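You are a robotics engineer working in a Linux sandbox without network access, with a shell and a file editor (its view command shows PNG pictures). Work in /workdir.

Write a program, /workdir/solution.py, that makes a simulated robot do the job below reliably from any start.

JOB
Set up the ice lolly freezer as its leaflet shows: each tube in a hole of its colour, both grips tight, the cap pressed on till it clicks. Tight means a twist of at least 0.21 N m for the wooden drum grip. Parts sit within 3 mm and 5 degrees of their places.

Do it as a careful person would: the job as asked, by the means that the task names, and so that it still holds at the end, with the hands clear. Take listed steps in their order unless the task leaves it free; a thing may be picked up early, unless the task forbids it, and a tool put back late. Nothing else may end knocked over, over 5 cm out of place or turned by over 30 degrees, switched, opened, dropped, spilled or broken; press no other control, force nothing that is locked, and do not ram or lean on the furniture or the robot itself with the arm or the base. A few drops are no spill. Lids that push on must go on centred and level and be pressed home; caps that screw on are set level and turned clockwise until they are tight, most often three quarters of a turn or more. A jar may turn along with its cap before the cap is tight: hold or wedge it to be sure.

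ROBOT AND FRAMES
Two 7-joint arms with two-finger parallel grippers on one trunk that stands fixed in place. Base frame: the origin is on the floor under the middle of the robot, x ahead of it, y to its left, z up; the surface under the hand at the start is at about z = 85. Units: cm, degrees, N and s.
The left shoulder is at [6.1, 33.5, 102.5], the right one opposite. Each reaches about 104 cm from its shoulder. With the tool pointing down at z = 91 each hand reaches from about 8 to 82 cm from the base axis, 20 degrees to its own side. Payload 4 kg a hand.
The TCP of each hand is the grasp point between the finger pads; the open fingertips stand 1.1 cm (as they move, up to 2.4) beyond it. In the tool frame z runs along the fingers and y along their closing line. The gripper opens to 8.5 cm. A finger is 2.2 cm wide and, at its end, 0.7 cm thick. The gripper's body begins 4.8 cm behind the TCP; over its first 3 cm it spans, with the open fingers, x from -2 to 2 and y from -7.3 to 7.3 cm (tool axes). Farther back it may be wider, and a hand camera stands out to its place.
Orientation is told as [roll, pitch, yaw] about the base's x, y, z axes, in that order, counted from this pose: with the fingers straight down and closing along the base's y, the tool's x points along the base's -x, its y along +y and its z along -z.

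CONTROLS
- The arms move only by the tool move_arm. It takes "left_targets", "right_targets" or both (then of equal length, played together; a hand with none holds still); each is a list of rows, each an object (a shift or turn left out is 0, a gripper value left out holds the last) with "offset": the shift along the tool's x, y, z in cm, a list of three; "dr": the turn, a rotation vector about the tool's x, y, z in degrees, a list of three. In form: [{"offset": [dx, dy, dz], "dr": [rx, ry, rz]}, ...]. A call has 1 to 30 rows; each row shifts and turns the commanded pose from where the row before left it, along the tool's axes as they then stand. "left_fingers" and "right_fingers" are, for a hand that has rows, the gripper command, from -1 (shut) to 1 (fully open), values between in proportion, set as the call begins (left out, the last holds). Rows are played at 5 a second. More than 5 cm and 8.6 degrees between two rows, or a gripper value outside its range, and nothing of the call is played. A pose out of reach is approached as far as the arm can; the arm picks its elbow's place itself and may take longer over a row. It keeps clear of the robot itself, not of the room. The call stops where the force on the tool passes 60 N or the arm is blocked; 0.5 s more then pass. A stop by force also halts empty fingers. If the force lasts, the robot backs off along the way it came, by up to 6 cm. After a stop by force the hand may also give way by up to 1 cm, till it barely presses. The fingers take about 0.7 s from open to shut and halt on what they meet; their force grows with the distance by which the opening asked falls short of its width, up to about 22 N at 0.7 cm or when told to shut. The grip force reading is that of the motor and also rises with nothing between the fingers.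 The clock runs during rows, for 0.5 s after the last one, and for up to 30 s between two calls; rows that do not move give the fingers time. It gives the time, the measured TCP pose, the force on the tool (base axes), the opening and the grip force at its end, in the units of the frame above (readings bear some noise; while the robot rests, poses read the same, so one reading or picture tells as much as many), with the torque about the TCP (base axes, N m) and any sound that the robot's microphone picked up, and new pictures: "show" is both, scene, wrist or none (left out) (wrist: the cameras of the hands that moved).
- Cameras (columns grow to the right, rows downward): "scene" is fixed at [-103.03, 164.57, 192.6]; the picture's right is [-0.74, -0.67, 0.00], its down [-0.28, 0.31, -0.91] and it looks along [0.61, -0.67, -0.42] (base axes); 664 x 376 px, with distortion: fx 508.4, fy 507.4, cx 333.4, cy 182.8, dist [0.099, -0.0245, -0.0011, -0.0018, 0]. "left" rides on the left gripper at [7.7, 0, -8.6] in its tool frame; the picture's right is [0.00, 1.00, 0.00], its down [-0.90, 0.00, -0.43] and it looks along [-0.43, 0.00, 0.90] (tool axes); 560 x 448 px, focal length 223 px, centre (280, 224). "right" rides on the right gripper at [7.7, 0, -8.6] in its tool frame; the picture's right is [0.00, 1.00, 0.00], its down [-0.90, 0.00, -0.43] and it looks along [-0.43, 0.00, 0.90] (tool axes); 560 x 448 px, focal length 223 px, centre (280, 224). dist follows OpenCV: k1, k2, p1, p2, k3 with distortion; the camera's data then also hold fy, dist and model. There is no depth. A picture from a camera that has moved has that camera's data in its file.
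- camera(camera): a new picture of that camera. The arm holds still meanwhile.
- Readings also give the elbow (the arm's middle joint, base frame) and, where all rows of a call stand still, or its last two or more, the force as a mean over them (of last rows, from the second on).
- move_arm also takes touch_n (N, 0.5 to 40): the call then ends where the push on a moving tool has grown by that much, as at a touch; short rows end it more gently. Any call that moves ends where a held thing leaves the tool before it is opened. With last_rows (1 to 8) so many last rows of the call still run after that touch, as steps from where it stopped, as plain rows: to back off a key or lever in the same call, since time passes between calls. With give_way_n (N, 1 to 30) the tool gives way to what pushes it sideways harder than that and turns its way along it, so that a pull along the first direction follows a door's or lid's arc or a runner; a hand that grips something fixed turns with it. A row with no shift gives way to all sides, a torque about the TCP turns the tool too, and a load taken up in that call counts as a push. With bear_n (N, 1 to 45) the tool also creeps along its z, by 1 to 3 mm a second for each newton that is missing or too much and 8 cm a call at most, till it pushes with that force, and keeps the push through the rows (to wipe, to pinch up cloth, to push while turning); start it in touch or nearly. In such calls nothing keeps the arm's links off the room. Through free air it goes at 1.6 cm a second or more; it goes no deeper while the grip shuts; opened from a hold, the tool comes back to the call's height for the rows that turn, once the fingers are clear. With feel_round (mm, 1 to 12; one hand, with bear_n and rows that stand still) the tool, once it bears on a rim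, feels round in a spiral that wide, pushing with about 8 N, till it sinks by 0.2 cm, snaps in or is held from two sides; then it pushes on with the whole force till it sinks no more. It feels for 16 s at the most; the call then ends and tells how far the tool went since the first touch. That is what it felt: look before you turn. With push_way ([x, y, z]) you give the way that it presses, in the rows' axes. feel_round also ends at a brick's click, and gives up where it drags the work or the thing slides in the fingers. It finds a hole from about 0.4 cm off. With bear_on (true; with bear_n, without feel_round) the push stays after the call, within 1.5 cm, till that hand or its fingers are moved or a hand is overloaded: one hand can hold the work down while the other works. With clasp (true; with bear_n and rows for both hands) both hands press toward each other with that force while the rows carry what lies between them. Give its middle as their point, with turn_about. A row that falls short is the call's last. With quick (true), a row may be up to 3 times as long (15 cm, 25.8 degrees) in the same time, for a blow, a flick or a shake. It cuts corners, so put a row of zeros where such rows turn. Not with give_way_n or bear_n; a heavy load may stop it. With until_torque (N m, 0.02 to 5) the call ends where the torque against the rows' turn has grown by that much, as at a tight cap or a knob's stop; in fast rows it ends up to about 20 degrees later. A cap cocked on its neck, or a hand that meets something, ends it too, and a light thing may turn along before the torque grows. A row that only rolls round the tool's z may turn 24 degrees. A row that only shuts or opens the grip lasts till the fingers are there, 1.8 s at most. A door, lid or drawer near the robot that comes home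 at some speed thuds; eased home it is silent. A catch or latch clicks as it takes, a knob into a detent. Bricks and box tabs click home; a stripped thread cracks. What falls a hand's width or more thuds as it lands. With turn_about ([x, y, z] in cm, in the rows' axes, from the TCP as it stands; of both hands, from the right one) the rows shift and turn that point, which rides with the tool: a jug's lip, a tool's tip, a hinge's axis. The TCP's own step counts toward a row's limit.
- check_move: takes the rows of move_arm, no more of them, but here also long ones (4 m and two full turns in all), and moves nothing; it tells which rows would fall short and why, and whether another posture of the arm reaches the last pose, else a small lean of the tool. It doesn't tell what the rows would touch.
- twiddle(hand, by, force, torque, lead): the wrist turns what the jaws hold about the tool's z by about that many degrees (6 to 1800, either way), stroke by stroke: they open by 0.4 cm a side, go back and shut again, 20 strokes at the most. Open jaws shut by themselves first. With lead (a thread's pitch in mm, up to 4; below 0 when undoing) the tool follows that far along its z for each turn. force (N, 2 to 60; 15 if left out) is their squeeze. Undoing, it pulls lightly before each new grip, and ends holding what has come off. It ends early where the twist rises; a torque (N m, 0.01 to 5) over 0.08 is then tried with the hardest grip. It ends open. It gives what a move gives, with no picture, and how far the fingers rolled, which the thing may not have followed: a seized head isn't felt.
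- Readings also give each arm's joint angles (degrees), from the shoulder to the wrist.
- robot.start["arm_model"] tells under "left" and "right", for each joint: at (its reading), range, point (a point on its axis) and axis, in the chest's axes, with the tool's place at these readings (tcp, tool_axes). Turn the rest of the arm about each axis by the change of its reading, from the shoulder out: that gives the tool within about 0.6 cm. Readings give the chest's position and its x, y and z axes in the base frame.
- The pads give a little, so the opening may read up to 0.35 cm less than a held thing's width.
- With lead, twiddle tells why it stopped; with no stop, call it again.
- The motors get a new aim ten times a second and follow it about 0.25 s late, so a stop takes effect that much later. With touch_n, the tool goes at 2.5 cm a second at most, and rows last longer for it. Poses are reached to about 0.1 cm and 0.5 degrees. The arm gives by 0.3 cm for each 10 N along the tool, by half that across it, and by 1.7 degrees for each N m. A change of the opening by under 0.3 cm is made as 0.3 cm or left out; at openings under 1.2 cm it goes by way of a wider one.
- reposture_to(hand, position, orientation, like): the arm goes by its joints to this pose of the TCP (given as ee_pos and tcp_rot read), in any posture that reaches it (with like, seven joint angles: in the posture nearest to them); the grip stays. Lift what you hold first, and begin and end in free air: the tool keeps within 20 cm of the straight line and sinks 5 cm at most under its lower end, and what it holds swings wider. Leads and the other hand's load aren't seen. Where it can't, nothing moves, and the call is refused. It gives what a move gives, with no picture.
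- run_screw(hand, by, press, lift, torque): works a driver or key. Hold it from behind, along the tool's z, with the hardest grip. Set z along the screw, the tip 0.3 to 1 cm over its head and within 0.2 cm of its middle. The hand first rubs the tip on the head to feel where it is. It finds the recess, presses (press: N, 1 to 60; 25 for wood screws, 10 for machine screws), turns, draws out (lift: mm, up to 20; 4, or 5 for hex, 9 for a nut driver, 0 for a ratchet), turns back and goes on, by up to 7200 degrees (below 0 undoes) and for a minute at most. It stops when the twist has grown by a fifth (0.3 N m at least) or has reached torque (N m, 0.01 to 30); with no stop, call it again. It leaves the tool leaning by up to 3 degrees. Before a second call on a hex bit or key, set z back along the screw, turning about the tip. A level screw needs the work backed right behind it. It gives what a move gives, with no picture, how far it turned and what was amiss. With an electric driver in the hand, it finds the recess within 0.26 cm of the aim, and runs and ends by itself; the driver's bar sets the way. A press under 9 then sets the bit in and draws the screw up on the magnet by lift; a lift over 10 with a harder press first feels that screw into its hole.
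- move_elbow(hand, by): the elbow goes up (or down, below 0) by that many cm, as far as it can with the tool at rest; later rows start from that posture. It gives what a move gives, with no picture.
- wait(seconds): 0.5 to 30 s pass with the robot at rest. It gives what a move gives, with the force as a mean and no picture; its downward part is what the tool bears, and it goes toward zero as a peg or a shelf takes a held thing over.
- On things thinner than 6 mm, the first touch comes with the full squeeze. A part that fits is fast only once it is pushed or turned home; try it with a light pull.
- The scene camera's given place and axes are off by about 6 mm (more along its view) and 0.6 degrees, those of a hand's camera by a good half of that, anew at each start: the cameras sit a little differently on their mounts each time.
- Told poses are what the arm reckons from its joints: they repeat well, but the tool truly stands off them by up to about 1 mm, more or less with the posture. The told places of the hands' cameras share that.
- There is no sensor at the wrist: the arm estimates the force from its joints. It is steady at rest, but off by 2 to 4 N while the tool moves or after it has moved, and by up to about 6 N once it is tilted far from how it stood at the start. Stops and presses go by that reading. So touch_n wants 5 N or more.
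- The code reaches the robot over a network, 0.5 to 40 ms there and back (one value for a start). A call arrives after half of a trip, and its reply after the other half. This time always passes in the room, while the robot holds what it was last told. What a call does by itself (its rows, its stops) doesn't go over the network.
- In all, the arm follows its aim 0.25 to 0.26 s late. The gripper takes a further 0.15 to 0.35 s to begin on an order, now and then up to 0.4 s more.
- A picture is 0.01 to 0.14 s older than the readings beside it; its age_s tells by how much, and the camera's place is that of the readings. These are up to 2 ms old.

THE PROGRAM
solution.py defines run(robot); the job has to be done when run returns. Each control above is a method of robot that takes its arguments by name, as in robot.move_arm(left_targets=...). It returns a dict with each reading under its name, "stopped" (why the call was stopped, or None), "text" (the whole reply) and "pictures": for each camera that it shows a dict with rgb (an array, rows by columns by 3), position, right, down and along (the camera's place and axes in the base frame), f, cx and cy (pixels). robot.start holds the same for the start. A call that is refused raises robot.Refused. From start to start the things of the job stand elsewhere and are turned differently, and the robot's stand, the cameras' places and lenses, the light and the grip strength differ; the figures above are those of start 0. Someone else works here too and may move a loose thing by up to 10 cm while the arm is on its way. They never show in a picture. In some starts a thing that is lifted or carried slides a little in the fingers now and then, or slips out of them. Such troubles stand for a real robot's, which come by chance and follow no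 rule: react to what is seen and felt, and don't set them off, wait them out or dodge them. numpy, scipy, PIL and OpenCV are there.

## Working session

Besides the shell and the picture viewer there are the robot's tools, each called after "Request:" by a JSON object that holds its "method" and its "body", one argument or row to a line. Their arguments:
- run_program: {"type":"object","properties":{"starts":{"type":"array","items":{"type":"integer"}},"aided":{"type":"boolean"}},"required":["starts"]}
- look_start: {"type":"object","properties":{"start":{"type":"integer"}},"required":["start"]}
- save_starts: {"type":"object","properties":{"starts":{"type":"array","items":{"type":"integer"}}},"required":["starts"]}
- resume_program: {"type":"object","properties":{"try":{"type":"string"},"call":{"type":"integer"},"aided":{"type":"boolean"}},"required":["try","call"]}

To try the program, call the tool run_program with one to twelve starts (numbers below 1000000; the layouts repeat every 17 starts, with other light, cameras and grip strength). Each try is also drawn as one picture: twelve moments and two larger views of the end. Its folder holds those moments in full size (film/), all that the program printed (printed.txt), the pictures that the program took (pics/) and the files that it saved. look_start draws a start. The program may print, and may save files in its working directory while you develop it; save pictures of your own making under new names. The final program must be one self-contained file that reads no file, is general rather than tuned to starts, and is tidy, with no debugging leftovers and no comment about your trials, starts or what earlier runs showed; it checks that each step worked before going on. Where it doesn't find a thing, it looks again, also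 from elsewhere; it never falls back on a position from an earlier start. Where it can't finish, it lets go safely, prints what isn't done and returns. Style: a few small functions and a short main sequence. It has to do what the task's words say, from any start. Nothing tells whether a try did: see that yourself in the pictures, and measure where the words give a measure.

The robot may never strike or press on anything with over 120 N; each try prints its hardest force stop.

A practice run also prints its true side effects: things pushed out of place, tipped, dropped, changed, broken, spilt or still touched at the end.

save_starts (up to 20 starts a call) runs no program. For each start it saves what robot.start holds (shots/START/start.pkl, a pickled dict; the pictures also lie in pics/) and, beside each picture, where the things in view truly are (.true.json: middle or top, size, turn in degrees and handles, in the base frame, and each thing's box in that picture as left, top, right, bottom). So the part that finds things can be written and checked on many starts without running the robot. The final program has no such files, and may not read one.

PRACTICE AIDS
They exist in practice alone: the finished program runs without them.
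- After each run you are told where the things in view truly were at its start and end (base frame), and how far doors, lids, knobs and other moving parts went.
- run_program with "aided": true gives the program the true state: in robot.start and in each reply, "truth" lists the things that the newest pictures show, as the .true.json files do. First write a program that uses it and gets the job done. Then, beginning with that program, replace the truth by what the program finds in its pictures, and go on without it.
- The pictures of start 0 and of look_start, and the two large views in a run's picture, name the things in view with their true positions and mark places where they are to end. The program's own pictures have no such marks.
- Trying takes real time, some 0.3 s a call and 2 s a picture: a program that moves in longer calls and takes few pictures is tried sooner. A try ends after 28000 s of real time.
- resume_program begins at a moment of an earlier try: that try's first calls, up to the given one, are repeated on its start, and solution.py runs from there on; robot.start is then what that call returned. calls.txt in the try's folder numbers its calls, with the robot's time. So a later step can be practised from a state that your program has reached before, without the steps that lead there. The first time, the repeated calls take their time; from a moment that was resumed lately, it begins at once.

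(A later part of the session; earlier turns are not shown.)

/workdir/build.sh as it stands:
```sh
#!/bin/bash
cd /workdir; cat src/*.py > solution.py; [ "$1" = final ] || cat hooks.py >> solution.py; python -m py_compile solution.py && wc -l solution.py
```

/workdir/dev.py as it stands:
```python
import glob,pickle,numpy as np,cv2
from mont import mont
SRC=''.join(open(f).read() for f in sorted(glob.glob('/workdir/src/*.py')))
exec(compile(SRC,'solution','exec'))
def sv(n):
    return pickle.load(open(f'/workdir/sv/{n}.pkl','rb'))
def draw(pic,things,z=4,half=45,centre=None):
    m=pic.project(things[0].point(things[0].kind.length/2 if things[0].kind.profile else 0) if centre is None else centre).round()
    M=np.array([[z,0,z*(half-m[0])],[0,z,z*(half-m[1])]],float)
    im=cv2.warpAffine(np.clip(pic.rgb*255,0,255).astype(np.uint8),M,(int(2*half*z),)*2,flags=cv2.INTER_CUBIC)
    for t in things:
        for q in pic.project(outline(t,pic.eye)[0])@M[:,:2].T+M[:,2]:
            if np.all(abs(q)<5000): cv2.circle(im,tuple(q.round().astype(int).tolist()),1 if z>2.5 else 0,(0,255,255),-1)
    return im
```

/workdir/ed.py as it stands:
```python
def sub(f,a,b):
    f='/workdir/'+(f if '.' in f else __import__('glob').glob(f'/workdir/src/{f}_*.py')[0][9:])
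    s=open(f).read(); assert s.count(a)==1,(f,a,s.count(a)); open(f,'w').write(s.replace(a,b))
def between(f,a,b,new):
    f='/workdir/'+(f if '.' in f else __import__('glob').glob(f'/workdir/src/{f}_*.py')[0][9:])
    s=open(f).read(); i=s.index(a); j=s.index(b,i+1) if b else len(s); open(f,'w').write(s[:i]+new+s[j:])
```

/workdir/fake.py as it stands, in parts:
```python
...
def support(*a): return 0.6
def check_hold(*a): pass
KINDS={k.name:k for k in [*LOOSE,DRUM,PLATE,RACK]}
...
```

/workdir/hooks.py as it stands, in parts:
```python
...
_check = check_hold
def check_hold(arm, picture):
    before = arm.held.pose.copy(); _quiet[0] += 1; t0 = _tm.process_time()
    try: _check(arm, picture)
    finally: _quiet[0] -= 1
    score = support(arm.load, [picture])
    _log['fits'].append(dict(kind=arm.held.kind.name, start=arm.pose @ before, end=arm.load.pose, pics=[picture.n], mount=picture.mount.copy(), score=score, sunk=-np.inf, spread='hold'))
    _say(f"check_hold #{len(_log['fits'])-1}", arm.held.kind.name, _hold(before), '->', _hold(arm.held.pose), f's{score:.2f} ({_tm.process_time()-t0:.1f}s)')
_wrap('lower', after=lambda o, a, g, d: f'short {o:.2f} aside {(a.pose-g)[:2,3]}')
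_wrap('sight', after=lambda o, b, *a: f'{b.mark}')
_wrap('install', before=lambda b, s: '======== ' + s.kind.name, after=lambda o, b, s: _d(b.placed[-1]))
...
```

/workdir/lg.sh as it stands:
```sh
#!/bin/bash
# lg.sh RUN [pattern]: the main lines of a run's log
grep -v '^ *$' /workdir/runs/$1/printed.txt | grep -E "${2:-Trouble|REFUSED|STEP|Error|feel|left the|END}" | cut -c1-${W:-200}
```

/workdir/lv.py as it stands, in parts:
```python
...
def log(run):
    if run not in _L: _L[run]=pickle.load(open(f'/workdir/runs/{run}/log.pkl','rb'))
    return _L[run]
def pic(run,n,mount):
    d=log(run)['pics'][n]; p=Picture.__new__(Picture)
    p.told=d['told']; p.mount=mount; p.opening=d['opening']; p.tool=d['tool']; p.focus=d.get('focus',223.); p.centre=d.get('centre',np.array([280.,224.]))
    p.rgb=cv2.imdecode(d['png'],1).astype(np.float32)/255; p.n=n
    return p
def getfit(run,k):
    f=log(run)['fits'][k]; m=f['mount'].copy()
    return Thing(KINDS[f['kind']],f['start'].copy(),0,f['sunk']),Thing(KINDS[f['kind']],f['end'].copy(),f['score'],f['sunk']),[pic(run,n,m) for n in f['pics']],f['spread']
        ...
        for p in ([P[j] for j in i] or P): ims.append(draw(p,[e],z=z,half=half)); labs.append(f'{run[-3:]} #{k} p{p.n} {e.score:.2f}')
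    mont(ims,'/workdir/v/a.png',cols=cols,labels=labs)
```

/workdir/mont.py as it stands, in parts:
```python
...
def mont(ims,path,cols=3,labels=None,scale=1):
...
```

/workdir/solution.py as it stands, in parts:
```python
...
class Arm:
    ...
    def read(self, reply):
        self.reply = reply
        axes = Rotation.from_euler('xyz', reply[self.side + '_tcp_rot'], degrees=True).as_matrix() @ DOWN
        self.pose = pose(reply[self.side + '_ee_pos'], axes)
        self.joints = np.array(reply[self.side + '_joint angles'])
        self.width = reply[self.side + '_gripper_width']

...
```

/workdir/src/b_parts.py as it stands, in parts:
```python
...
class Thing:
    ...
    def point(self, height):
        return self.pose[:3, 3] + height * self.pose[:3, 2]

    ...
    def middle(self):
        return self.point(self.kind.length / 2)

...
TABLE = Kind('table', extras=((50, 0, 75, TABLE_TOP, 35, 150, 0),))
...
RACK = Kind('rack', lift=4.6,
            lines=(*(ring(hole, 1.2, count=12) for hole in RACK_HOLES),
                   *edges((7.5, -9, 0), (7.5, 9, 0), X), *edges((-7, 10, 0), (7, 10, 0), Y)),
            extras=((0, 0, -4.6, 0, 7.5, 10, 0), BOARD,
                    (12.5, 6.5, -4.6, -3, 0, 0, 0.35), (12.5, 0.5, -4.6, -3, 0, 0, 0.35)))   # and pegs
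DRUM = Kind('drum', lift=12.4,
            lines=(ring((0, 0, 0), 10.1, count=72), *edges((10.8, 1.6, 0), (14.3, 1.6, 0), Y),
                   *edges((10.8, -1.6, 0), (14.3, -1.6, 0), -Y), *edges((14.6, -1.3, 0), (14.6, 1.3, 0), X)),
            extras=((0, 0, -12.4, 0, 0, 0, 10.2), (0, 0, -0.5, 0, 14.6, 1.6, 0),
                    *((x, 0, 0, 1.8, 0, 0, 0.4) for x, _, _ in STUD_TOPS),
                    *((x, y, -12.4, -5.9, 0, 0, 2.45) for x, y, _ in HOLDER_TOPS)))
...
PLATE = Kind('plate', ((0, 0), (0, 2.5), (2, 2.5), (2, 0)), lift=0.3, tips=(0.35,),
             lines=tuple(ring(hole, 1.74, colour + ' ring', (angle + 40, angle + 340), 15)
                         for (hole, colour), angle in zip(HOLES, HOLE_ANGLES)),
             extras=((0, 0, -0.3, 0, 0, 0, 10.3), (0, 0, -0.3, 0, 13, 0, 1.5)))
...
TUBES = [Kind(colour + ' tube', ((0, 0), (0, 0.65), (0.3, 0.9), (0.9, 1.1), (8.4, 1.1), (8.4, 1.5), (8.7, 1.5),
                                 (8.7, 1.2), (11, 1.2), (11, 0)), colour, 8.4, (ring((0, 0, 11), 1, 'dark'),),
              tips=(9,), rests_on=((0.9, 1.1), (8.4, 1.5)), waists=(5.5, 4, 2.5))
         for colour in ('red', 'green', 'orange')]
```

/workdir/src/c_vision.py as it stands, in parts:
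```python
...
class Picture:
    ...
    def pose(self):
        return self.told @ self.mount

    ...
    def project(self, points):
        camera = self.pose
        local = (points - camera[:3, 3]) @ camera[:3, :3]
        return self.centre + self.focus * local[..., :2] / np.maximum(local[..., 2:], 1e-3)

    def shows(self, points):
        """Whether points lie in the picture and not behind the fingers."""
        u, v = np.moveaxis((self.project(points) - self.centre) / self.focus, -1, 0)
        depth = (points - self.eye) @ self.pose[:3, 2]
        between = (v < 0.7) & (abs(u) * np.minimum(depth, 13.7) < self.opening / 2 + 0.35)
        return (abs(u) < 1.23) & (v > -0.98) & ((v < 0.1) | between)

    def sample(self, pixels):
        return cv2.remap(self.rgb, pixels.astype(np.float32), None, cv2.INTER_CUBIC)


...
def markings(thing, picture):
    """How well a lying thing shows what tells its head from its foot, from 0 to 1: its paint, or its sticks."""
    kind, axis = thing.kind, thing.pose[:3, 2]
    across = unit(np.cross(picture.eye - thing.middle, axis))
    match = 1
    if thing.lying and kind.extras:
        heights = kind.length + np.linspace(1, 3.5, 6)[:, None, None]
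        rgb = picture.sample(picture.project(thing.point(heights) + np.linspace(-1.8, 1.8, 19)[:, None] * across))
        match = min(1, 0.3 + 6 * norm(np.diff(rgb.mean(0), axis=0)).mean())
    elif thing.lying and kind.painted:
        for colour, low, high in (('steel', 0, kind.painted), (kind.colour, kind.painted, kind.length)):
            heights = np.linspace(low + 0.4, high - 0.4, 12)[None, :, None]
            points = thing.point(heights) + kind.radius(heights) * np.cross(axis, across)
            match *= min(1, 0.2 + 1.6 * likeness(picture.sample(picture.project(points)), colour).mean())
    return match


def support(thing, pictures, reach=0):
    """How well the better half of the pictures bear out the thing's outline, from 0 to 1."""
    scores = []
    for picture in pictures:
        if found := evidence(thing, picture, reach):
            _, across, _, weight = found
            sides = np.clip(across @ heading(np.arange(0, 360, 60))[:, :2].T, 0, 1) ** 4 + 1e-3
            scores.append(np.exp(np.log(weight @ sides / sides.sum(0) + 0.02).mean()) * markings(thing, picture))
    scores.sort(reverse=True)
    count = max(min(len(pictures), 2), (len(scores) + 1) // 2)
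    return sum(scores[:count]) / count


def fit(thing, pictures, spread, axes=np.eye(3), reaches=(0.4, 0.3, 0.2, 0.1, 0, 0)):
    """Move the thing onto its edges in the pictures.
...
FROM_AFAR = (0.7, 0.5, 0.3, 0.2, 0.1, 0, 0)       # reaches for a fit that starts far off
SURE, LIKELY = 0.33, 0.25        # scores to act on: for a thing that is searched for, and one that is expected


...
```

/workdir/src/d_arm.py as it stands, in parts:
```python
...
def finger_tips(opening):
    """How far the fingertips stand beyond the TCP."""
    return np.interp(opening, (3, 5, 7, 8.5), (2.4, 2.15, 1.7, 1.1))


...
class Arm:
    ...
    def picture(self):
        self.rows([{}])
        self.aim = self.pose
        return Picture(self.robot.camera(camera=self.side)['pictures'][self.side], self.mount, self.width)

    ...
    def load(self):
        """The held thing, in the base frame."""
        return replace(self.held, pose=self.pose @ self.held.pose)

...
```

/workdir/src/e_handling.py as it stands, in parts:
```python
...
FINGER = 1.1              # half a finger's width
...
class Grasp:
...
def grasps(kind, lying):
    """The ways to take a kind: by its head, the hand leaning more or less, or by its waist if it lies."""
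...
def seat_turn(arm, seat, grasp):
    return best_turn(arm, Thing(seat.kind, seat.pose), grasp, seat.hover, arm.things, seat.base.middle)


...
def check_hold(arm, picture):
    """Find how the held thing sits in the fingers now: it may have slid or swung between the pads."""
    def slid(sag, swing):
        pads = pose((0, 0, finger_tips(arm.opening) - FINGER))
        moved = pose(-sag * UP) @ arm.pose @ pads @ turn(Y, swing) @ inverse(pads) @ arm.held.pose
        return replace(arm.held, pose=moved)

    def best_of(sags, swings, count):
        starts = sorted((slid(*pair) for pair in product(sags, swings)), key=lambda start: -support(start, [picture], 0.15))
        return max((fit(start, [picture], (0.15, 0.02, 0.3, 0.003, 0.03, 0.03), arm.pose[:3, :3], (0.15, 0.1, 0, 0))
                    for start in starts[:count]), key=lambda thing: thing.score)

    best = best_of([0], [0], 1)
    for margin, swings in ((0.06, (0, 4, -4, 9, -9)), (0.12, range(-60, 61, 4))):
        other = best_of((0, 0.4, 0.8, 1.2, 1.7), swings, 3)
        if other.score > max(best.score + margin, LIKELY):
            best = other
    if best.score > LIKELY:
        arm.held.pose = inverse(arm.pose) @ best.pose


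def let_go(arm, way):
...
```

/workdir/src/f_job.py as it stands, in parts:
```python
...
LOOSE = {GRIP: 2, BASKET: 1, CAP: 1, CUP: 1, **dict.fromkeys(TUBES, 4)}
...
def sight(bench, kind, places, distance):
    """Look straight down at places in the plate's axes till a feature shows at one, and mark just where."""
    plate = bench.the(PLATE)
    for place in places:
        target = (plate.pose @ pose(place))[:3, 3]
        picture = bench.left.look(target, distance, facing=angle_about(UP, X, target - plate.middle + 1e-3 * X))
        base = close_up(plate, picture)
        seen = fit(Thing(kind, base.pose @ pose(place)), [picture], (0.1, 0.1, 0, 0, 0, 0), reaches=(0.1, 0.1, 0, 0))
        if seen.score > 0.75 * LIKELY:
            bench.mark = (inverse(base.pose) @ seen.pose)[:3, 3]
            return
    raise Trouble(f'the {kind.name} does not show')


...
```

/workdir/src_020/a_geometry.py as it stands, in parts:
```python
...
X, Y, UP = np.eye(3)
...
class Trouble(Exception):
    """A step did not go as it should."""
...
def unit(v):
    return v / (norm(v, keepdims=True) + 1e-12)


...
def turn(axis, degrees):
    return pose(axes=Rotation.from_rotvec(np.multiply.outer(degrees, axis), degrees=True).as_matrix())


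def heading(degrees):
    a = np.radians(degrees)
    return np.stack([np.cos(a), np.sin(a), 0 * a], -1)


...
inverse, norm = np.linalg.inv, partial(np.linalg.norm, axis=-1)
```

```bash
cd /workdir && export OMP_NUM_THREADS=1; cat > t23.py <<'E'
"""sleeve hue by view angle"""
from lv import *
import glob,os
np.set_printoptions(precision=2,suppress=True,linewidth=200)
K={k.name:k for k in [*LOOSE, DRUM, PLATE, RACK, TABLE]}
def hue(t,p):
    axis=t.pose[:3,2]; across=unit(np.cross(p.eye-t.middle,axis)); h=np.linspace(9.1,10.6,6)[:,None,None]
    a=np.radians(np.linspace(-40,40,5))[:,None]
    q=t.point(h)+1.2*(np.cos(a)*np.cross(axis,across)+np.sin(a)*across)
    if not p.shows(q).all(): return None
    v=cv2.cvtColor(p.sample(p.project(q)).clip(0,1),cv2.COLOR_RGB2HSV).reshape(-1,3)
    return np.median((v[:,0]+180)%360-180), abs(unit(p.eye-t.point(10))@axis)
D=[]
for run in sys.argv[1:]:
    st=pickle.load(open(f'runs/{run}/steps.pkl','rb'))
    t0,t1=st[1]['time'],st[2]['time']; pics=log(run)['pics']
    ns=[n for n,p in enumerate(pics) if t0<p['time']<=t1 and p['side']=='right'][-6:]
    P=[pic(run,n,st[2]['arms'][1][0]) for n in ns]
    fix=lambda t:'o' if run.endswith('69') and t.lying and norm(t.middle[:2]-(26.9,-23))<1 else t.kind.name[0]
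    for k,T,s,u in st[2]['things']:
        t=Thing(K[k],T)
        if k in ('red tube','orange tube') and s>0.42:
            D+=[(run,'survey',fix(t),t.lying,*v) for p in P if (v:=hue(t,p)) and support(t,[p])>0.3]
    for k,f in enumerate(log(run)['fits']):
        if f['kind'] in ('red tube','orange tube') and f['score']>0.3 and f['sunk']<0 and not run.endswith('69'):
            s,t,Q,sp=getfit(run,k)
            if v:=hue(t,Q[-1]): D.append((run,'hold' if isinstance(sp,str) else 'take' if sp[0]==1 else 'over',fix(t),t.lying,*v))
pickle.dump(D,open(f'/tmp/h{len(sys.argv)}.pkl','wb'))
E
cd runs; R=$(ls -d 022_* 021_start{49,57,59,61,62,63,65,66} 020_start{46,48,50,58,60}); cd ..; set -- $R; (python t23.py ${@:1:12} & python t23.py ${@:13}; wait); python - <<'E'
import pickle,numpy as np,glob
D=sum((pickle.load(open(f,'rb')) for f in ('/tmp/h13.pkl','/tmp/h14.pkl')),[])
for what in ('survey','take','hold','over'):
  for ly in (False,True):
    for lo,hi in ((0,0.8),(0.8,0.9),(0.9,0.97),(0.97,1.01)):
        o=[]
        for c in 'ro':
            h=[d[4] for d in D if d[1:4]==(what,c,ly) and lo<=d[5]<hi]
            if h: o.append(f'{c} n{len(h)} {np.percentile(h,(0,3,50,97,100)).round().astype(int)}')
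        if o: print(what,'lying' if ly else 'stand',lo,*o)
E
```

```text
survey stand 0 r n161 [ 2  5  8 11 14] o n94 [27 29 30 31 32]
survey stand 0.8 r n73 [ 5  6  9 11 12] o n117 [28 28 30 32 32]
survey stand 0.9 r n76 [ 1  5  9 12 12] o n51 [26 27 29 31 31]
survey stand 0.97 r n28 [-2 -1  5 10 10] o n45 [19 20 25 29 29]
survey lying 0 r n12 [-2 -2 -1  2  3] o n43 [16 18 24 27 29]
take stand 0 r n5 [6 6 7 8 8]
take stand 0.8 r n54 [ 1  4  8 13 14] o n72 [26 29 31 32 33]
take stand 0.9 r n77 [ 0  3  7 12 13] o n89 [23 26 29 31 31]
take stand 0.97 r n56 [-2 -1  5  9 12] o n21 [23 23 26 29 30]
take lying 0 r n6 [1 1 2 5 6] o n18 [21 21 26 30 32]
hold stand 0 r n54 [-2 -1  5  8 10] o n77 [21 22 30 32 33]
hold stand 0.8 r n20 [ 0  0  7 10 10] o n22 [29 29 30 32 32]
hold stand 0.9 r n23 [2 3 5 8 8] o n6 [26 26 29 31 31]
hold stand 0.97 r n3 [-2 -2 -1  6  6]
over stand 0.8 o n9 [22 22 25 30 30]
over stand 0.9 o n9 [23 23 24 27 27]
over stand 0.97 r n6 [-1 -1  4  5  5]
```

```bash
cd /workdir && export OMP_NUM_THREADS=1; cat > e25.py <<'E'
from ed import *
sub('c',"def support(",'''def sleeve_colour(tube, picture):
    """The colour that a tube's sleeve shows. Faces that are lit from above look redder."""
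    axis = tube.pose[:3, 2]
    across = unit(np.cross(picture.eye - tube.middle, axis))
    arc = 1.2 * heading(np.linspace(-40, 40, 5))[:, :2] @ [np.cross(axis, across), across]
    rgb = picture.sample(picture.project(tube.point(np.linspace(9.1, 10.6, 6)[:, None, None]) + arc))
    hue = np.median((cv2.cvtColor(rgb.clip(0, 1), cv2.COLOR_RGB2HSV)[..., 0] + 90) % 360 - 90)
    return 'red' if hue < 11 + 6 * axis[2] ** 2 else 'orange' if hue < 55 else 'green'


def support(''')
sub('c',"""    match = 1
    if thing.lying and kind.extras:""","""    match = 0.4 if kind in TUBES and sleeve_colour(thing, picture) != kind.colour else 1
    if thing.lying and kind.extras:""")
sub('c','''"""How well a lying thing shows what tells its head from its foot, from 0 to 1: its paint, or its sticks."""''','''"""How well a thing shows its colour and, if it lies, the paint or sticks that tell its head, from 0 to 1."""''')
E
python e25.py; ./build.sh; cat > t24.py <<'E'
from lv import *
import collections
C=collections.Counter()
for run in sys.argv[1:]:
    for k,f in enumerate(log(run)['fits']):
        if f['kind'].endswith('tube') and f['score']>0.25 and f['sunk']<0:
            s,t,Q,sp=getfit(run,k); c=sleeve_colour(t,Q[-1]); C[c==t.kind.colour]+=1
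            if c!=t.kind.colour: print(run[-2:],k,t.kind.name,c,t.lying,sp,round(f['score'],2))
print(C)
E
cd runs; R=$(ls -d 022_* 021_start{49,57,59,61,62,63,65,66} 020_start{46,48,50,58,60} 018_*); cd ..; python t24.py $R > o1 & python t22.py 022_start{69,68,77} 018_start35 | cut -c1-150; wait; cat o1; ./lg.sh 022_start68 "fit#[0-9]+ (plate|drum)|check_hold|lower|feel|Trouble|STEP 1 " | sed -n '11,42p' | sed -E 's/ +/ /g; s/ F \[.*q \[[^]]*\]//' | cut -c1-190
```

```text
1406 solution.py
69 standing ratio 2.84 r~ 0.20/0.46 h[18 16 18 18 21] s0.4 v0.8 r~ 0.14/0.14 h[11 12 22] s0.4 v0.8
68 standing ratio 2.63 o~ 0.13/0.66 h[22 21 22 24 21] s0.5 v0.8
77 standing ratio 2.59 o~ 0.13/0.65 h[20 19 26 27 26 22] s0.6 v0.9
35 standing ratio 2.86 o~ 0.15/0.68 h[23 21 27 27 27] s0.7 v0.9
69 68 red tube orange True (1, 1, 0.1, np.float64(0.01), np.float64(0.01), 0.2) 0.48
69 69 red tube orange True (1, 1, 0.1, np.float64(0.01), np.float64(0.01), 0.2) 0.41
69 70 red tube orange False hold 0.4
69 71 red tube orange False (0.15, 0.15, 0.15, 0.02, 0.02, 0.02) 0.5
69 72 red tube orange False (0.15, 0.15, 0.15, 0.02, 0.02, 0.02) 0.48
69 73 red tube orange False hold 0.38
Counter({True: 1171, False: 6})
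[116] fit#10 drum [35.51 17.96 98.12] ax[0. 0. 1.] s0.75 moved [-0.2 -0.16 -0.08] [0. 0. 0.] pics [15, 16, 17, 18]
[125] fit#11 plate [40.52 45.99 87.11] ax[0. 0. 1.] s0.72 moved [ 0.01 -0. 0. ] [0. 0. 0.] pics [19]
[127] fit#12 plate [40.52 46.02 87.13] ax[0. 0. 1.] s0.71 moved [-0. 0.03 0.02] [0. 0. 0.] pics [19, 20]
[140] check_hold #13 plate lean -0.0 foot [-0.03 0. 2.48] -> lean -0.0 foot [-0.03 0. 2.48] s0.07 (0.3s)
[143] lower -> short 2.62 aside [ 0.04 -0.02] (0.0s)
[156] l move_a 2 {'bear_n': 7, 'feel_round': 4} [ 35.87 18.25 102.75] the left tool went since the first touch: [0.29, 0.32, -0.88] stopp
[157] lower -> short 1.75 aside [0.36 0.31] (0.0s)
Trouble: the plate does not go in
[160] check_hold #14 plate lean -0.0 foot [-0.03 0. 2.48] -> lean -0.0 foot [-0.03 0. 2.48] s0.07 (0.3s)
[163] lower -> short 2.54 aside [ 0. -0.03] (0.0s)
[166] l move_a 2 {'bear_n': 7, 'feel_round': 4} [ 35.54 17.78 102.7 ] the left tool went since the first touch: [0.02, -0.13, -0.82] stop
[168] lower -> short 1.70 aside [ 0.02 -0.15] (0.0s)
Trouble: the plate does not go in
[171] check_hold #15 plate lean -0.0 foot [-0.03 0. 2.48] -> lean -0.0 foot [-0.03 0. 2.48] s0.06 (0.3s)
[174] lower -> short 1.72 aside [0.06 0.01] (0.0s)
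[192] l move_a 2 {'bear_n': 7, 'feel_round': 4} [ 35.55 18.01 101.58] the left tool went since the first touch: [-0.02, 0.08, -0.22]
[193] lower -> short 0.61 aside [0.03 0.13] (0.0s)
Trouble: the plate does not go in
Trouble: the plate is not in its place
[200] check_hold #16 plate lean -0.0 foot [-0.03 0. 2.48] -> lean -0.0 foot [-0.03 0. 2.48] s0.04 (0.4s)
[211] lower -> short 0.52 aside [ 0.05 -0.02] (0.0s)
[351] fit#17 drum [35.52 17.97 98.1 ] ax[0. 0. 1.] s0.77 moved [ 0.03 -0. -0.1 ] [ 0. 0. -0.1] pics [39, 40, 41, 42]
[356] fit#18 plate [40.53 46. 87.09] ax[0. 0. 1.] s0.71 moved [ 0.01 -0.04 0.01] [ 0. 0. -0.] pics [43]
[358] fit#19 plate [40.5 46.02 87.1 ] ax[0. 0. 1.] s0.66 moved [-0.03 0.02 0.01] [ 0. 0. -0.] pics [43, 44]
[373] check_hold #20 plate lean 0.2 foot [0.06 0. 2.46] -> lean 0.3 foot [0.08 0.03 2.45] s0.70 (0.3s)
[380] lower -> short 0.11 aside [-0.01 0.06] (0.0s)
[384] fit#21 plate [35.49 18.01 99.62] ax[0. 0. 1.] s0.73 moved [-0.03 0.04 0.12] [-0. 0.1 0.5] pics [46, 47]
[384] STEP 1 set_plate True in 290
[394] fit#22 plate [35.86 17.8 99.24] ax[0. 0. 1.] s0.76 moved [ 0.37 -0.21 -0.38] [ 0. -0. -0.4] pics [48]
[397] fit#23 plate [35.49 18.06 99.29] ax[0. 0. 1.] s0.77 moved [-0.37 0.27 0.05] [-0. -0. 0.] pics [48, 49]
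[401] fit#24 plate [35.47 18.06 99.48] ax[0. 0. 1.] s0.79 moved [-0.02 -0.01 0.19] [0. 0. 0.] pics [48, 49, 50]
[405] fit#25 plate [35.5 18.02 99.62] ax[0. 0. 1.] s0.82 moved [ 0.04 -0.03 0.14] [-0. -0. -0.1] pics [48, 49, 50, 51]
```

```bash
cd /workdir && export OMP_NUM_THREADS=1; cat > t25.py <<'E'
from lv import *
np.set_printoptions(precision=2,suppress=True,linewidth=200)
ims=[]
for k in (13,20):
    s,e,P,_=getfit('022_start68',k); p=P[0]; ims.append(draw(p,[s],z=1,half=230,centre=p.eye+10*p.pose[:3,2]))
mont(ims,'/workdir/v/a.png',cols=2,labels=['13','20'])
s,e,P,_=getfit('022_start68',13); p=P[0]; T=p.tool; H=inverse(T)@s.pose
R=[]
for sag,swing in product(np.arange(0,1.8,0.2),np.arange(-30,31,1.)):
    pads = pose((0, 0, finger_tips(5) - FINGER))
    t=replace(s,pose=pose(-sag*UP)@T@pads@turn(Y,swing)@inverse(pads)@H); R.append((support(t,P,0.15),sag,swing,t))
for r in sorted(R,key=lambda r:-r[0])[:6]:
    f=fit(r[3],P,(0.15, 0.02, 0.3, 0.003, 0.03, 0.03),T[:3,:3],(0.15,0.1,0,0)); print(np.array(r[:3]),f.score,(inverse(T)@f.pose)[:3,2:].T)
E
python t25.py; ./lg.sh 022_start68 "move_a" | sed -n '/^\[12[7-9]\]/,/^\[143\]/p' | cut -c1-110
```

```text
[0.17 0.   6.  ] 0.11009709223486946 [[-0.1   0.   -1.  ]
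 [ 0.01  0.    2.73]]
[0.16 0.   7.  ] 0.10963613416887918 [[-0.11  0.   -0.99]
 [ 0.01  0.    2.74]]
[0.16 0.2  7.  ] 0.10774878734668737 [[-0.11  0.   -0.99]
 [ 0.01  0.    2.85]]
[0.16 0.   5.  ] 0.11616559115813206 [[-0.08  0.   -1.  ]
 [-0.02  0.01  2.7 ]]
[0.16 0.   4.  ] 0.1283294920972805 [[-0.06  0.   -1.  ]
 [-0.04  0.01  2.64]]
[0.15 0.2  2.  ] 0.09905931309799519 [[-0.04  0.   -1.  ]
 [-0.04  0.    2.82]]
[129]     l move_a 9 {'touch_n': 8} [40.52 46.06 88.61] F [-2.1 -0.1  1.3] w 6.12 q [-21  20   0 115   0  45 -
[131]     l move_a 1 {'left_fingers': -1.0} [40.5  46.05 88.61] F [-0.7 -1.6  1.3] w 5.0 q [-21  20   0 115   
[133]     l move_a 7  [ 40.53  46.01 101.23] F [-0.8 -0.3 -3.1] w 4.96 q [-20  10   1 101   0  68 -69]
[134]     l move_a 3  [ 40.42  46.04 109.13] F [-1.3 -1.9 -2.8] w 4.96 q [-20   8   1  90   0  83 -69]
[140]     l move_a 25  [ 35.48  17.97 105.9 ] F [-0.7 -0.8 -0.7] w 4.96 q [ -1   5 -30 100   3  76  60]
[142]     l move_a 3  [ 35.56  17.93 103.62] F [-2.2  0.6  7.5] w 4.96 q [  0   6 -30 103   3  72  60]
[143]     l move_a 10 {'touch_n': 6} [ 35.56  17.91 103.62] F [-1.3 -0.4 -0.7] w 4.96 q [  0   6 -30 103   3  
```

View /workdir/v/a.png

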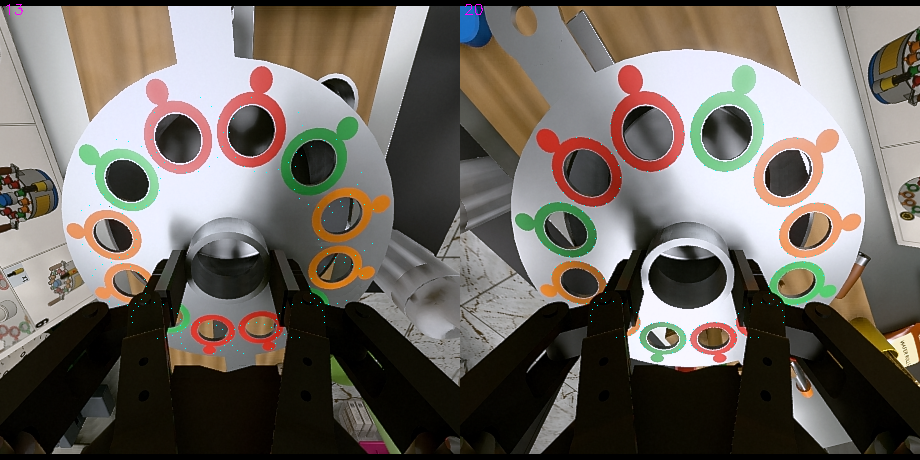

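```bash
cd /workdir && python - <<'E'
import glob,re,collections,numpy as np
D=collections.defaultdict(list)
for f in sorted(glob.glob('runs/02[0-2]_*/printed.txt')+glob.glob('runs/019_*/printed.txt')):
    for l in open(f):
        if m:=re.search(r'check_hold #(\d+) (.*?) lean (\S+) .*-> lean (\S+) .* s(\d\.\d+)',l):
            k=m[2].split()[-1]+('~' if abs(float(m[3]))>70 else '')
            D[k].append((float(m[5]),f[5:8]+f[13:16].strip('t/'),m[1]))
for k,v in D.items():
    v.sort(); seen=set(); low=[]
    for s,r,n in v:
        if s<0.33 and (r,s<0.15) not in seen: seen.add((r,s<0.15)); low.append(f'{s}@{r}#{n}')
    print(k,len(v),'median',v[len(v)//2][0],*low[:12])
E
```

```text
plate 40 median 0.73 0.04@02268#16
grip~ 75 median 0.55 0.01@02049#29
grip 70 median 0.38 0.13@01959#26 0.16@02059#26 0.26@01959#36 0.26@02159#42 0.26@02276#32 0.29@01953#36 0.3@02269#29 0.32@01947#41 0.32@02270#42
basket 34 median 0.4 0.29@02271#50 0.3@01948#47 0.32@02269#44
cap 30 median 0.66
tube 364 median 0.57
tube~ 31 median 0.55
cup 30 median 0.47 0.29@02271#127
cup~ 1 median 0.28 0.28@01947#141
basket~ 2 median 0.49
```

```bash
cd /workdir && export OMP_NUM_THREADS=1; cat > e26.py <<'E'
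from ed import *
sub('c',"SURE, LIKELY = 0.33, 0.25        # scores to act on: for a thing that is searched for, and one that is expected",
"SURE, LIKELY = 0.33, 0.25        # scores to act on: for a thing that is searched for, and one that is expected\nFAINT = 0.16                     # under this score a thing is not there")
sub('f',"seen.score > 0.75 * LIKELY","seen.score > FAINT")
sub('e','''it may have slid or swung between the pads."""''','''it may have slid or swung between the pads. Gives the score."""''')
sub('e',"        arm.held.pose = inverse(arm.pose) @ best.pose\n","        arm.held.pose = inverse(arm.pose) @ best.pose\n    return best.score\n")
sub('e',"        check_hold(arm, picture)\n        if norm","        if check_hold(arm, picture) < FAINT and seat.base.kind is not TABLE:\n            raise Trouble(f'the {seat.kind.name} has slid in the fingers')\n        if norm")
sub('hooks.py',"try: _check(arm, picture)","try: out = _check(arm, picture)")
sub('hooks.py',"""f's{score:.2f} ({_tm.process_time()-t0:.1f}s)')
""","""f's{score:.2f} ({_tm.process_time()-t0:.1f}s)')
    return out
""")
sub('fake.py',"def check_hold(*a): pass","def check_hold(*a): return 0.6")
E
python e26.py; ./build.sh; timeout 300 python fake.py 1 | cut -c1-200; for r in 022_start64 022_start74; do ./lg.sh $r "Trouble|plan ->|left the tool|  (cap|cup|plate|drum) " | grep -B2 -A4 -E "Trouble: the (cap|cup) (is not where|has left)" | sed -E 's/ +/ /g; s/ F \[.*q \[[^]]*\]//' | cut -c1-130; done
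```

```text
1410 solution.py
The freezer is set up.
1 l l r:gri~-75/0.6 l:gri0/0.3 l:bas~60/0.1 l l l l l>1.2 l l l l l l l r:ora~-90/0.7 l:ora0/0.1 l cpu 17 calls 362 travel 720
[826] plan -> left basket [30.78 50.53 89.65] ax[0. 0. 1.] s0.60 lean 0.0 foot [-0. 0. 8.85] spin -30 (0.2s)
[877] plan -> left cap [31.1 41.47 86.64] ax[0. 0. 1.] s0.81 lean 0.0 foot [-0. 0. 2.64] spin -45 (0.3s)
Trouble: the cap is not where it was
Trouble: the cap is not in its place
 cup [ 47.92 -20.25 89.05] ax[0. 0. 1.] s0.50
 cap [27.49 34.55 86.64] ax[0. 0. 1.] s0.82 (16.4s)
 cap [27.49 34.55 86.64] ax[0. 0. 1.] s0.82
[1605] plan -> right cup [ 49.16 -28.6 89.05] ax[0. 0. 1.] s0.55 lean 0.0 foot [-0. 0. 7.4] spin -45 (0.3s)
[1624] r move_a 7 [ 49.22 -28.72 104.52] stopped in row 7 (right hand): the held thing left the tool; the commanded pose is now th
Trouble: the cup has left the fingers
Trouble: the cup is not in its place
 cup [ 49.08 -28.39 89.05] ax[0. 0. 1.] s0.57
[1717] plan -> right cup [ 49.08 -28.39 89.05] ax[0. 0. 1.] s0.57 lean 0.0 foot [-0. 0. 7.4] spin 60 (0.3s)
```

```bash
cd /workdir && tail -c1 src/e_handling.py | xxd | head -1; ./build.sh final; awk 'length>120{print FILENAME": "FNR": "length": "$0}' src/*.py; python -m pyflakes solution.py 2>&1 | head; python -m pycodestyle --max-line-length=120 solution.py 2>&1 | head; grep -n -B3 '^# -----' solution.py | cut -c1-90; grep -n -i -E "open\(|pickle|import os|truth|debug|trial" solution.py; python - <<'E'
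import ast
t=ast.parse(open('/workdir/solution.py').read())
F=[(n.end_lineno-n.lineno+1,n.name) for n in ast.walk(t) if isinstance(n,ast.FunctionDef)]
print(len(F),sorted(F)[::-1][:12])
names={n.id for n in ast.walk(t) if isinstance(n,ast.Name) and isinstance(n.ctx,ast.Load)}|{n.attr for n in ast.walk(t) if isinstance(n,ast.Attribute) and isinstance(n.ctx,ast.Load)}
print('unused',[n for _,n in F if n not in names],[n.id for n in ast.walk(t) if isinstance(n,ast.Name) and isinstance(n.ctx,ast.Store) and n.id not in names and n.id!='_'])
E
```

```text
1312 solution.py
src/d_arm.py: 136: 121:         """Lists of tool poses that lead from one end to the other: straight, lifted, or with the shoulder leant back."""
src/d_arm.py: 155: 122:             needed, wanted = ((at_ends + growth * far).min(-1).clip(max=most) for growth, most in ((0.02, 0.8), (0.2, 3)))
src/e_handling.py: 106: 122:         handed_on = lying and min(grasp.cost + seat_turn(arm.other, seat, grasp)[0] for grasp in grasps(seat.kind, False))
src/e_handling.py: 174: 124:         starts = sorted((slid(*pair) for pair in product(sags, swings)), key=lambda start: -support(start, [picture], 0.15))
python3.13: No module named pyflakes
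python3.13: No module named pycodestyle
21-    """A step did not go as it should."""
22-
23-
24:# ------------------------------------------------------------------ geometry
--
72-inverse, norm = np.linalg.inv, partial(np.linalg.norm, axis=-1)
73-
74-
75:# ------------------------------------------------------------------ the parts
--
179-         for colour in ('red', 'green', 'orange')]
180-
181-
182:# ------------------------------------------------------------------ seeing
--
464-    return norm(a[:, None] - b).min() < 0.6 * (one.kind.girth + other.kind.girth)
465-
466-
467:# ------------------------------------------------------------------ the arms
--
703-        return self.picture()
704-
705-
706:# ------------------------------------------------------------------ taking and placin
--
968-    arm.slide(pose(max(seat.hover, 7) * UP) @ goal)
969-    return seat, pictures + [arm.picture()]
970-
971:# ------------------------------------------------------------------ the job
118 [(35, 'take'), (31, 'grasps'), (30, 'insert'), (29, 'guesses'), (29, 'fit'), (28, 'evidence'), (22, 'silhouette'), (21, 'route'), (21, 'best_turn'), (20, 'check_hold'), (19, 'survey'), (18, 'tighten')]
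unused ['run', '__init__', '__init__', '__init__'] []bash: xxd: command not found
```

```bash
cd /workdir && export OMP_NUM_THREADS=1; cat > e27.py <<'E'
from ed import *
sub('d','"""Lists of tool poses that lead from one end to the other: straight, lifted, or with the shoulder leant back."""','"""Lists of tool poses that lead from one end to the other: direct, lifted, or with the arm leant back."""')
sub('d',"""            needed, wanted = ((at_ends + growth * far).min(-1).clip(max=most) for growth, most in ((0.02, 0.8), (0.2, 3)))
""","""            needed = (at_ends + 0.02 * far).min(-1).clip(max=0.8)
            wanted = (at_ends + 0.2 * far).min(-1).clip(max=3)
""")
sub('e',"""        handed_on = lying and min(grasp.cost + seat_turn(arm.other, seat, grasp)[0] for grasp in grasps(seat.kind, False))
""","""        handed_on = lying and min(grasp.cost + seat_turn(arm.other, seat, grasp)[0]
                                  for grasp in grasps(seat.kind, False))
""")
sub('e',"""        starts = sorted((slid(*pair) for pair in product(sags, swings)), key=lambda start: -support(start, [picture], 0.15))
""","""        starts = [slid(sag, swing) for sag, swing in product(sags, swings)]
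        starts.sort(key=lambda start: -support(start, [picture], 0.15))
""")
s=open('src/e_handling.py').read(); open('src/e_handling.py','w').write(s.rstrip('\n')+'\n')
E
python e27.py; ./build.sh final; sed -n 970,975p solution.py; timeout 300 python fake.py 2 | cut -c1-200; cp solution.py final_023.py
```

```text
1315 solution.py
    pictures = [arm.picture()]
    arm.slide(pose(max(seat.hover, 7) * UP) @ goal)
    return seat, pictures + [arm.picture()]

# ------------------------------------------------------------------ the job

The freezer is set up.
2 l r:gri~90/0.7 l:gri0/0.4 r:gri~-90/0.7 l:gri0/0.4 l r l l l l l l r:gre~90/0.8 l:gre0/0.1 r:gre~-120/0.9 l:gre~0/0.1 l l r r r cpu 24 calls 400 travel 786
```

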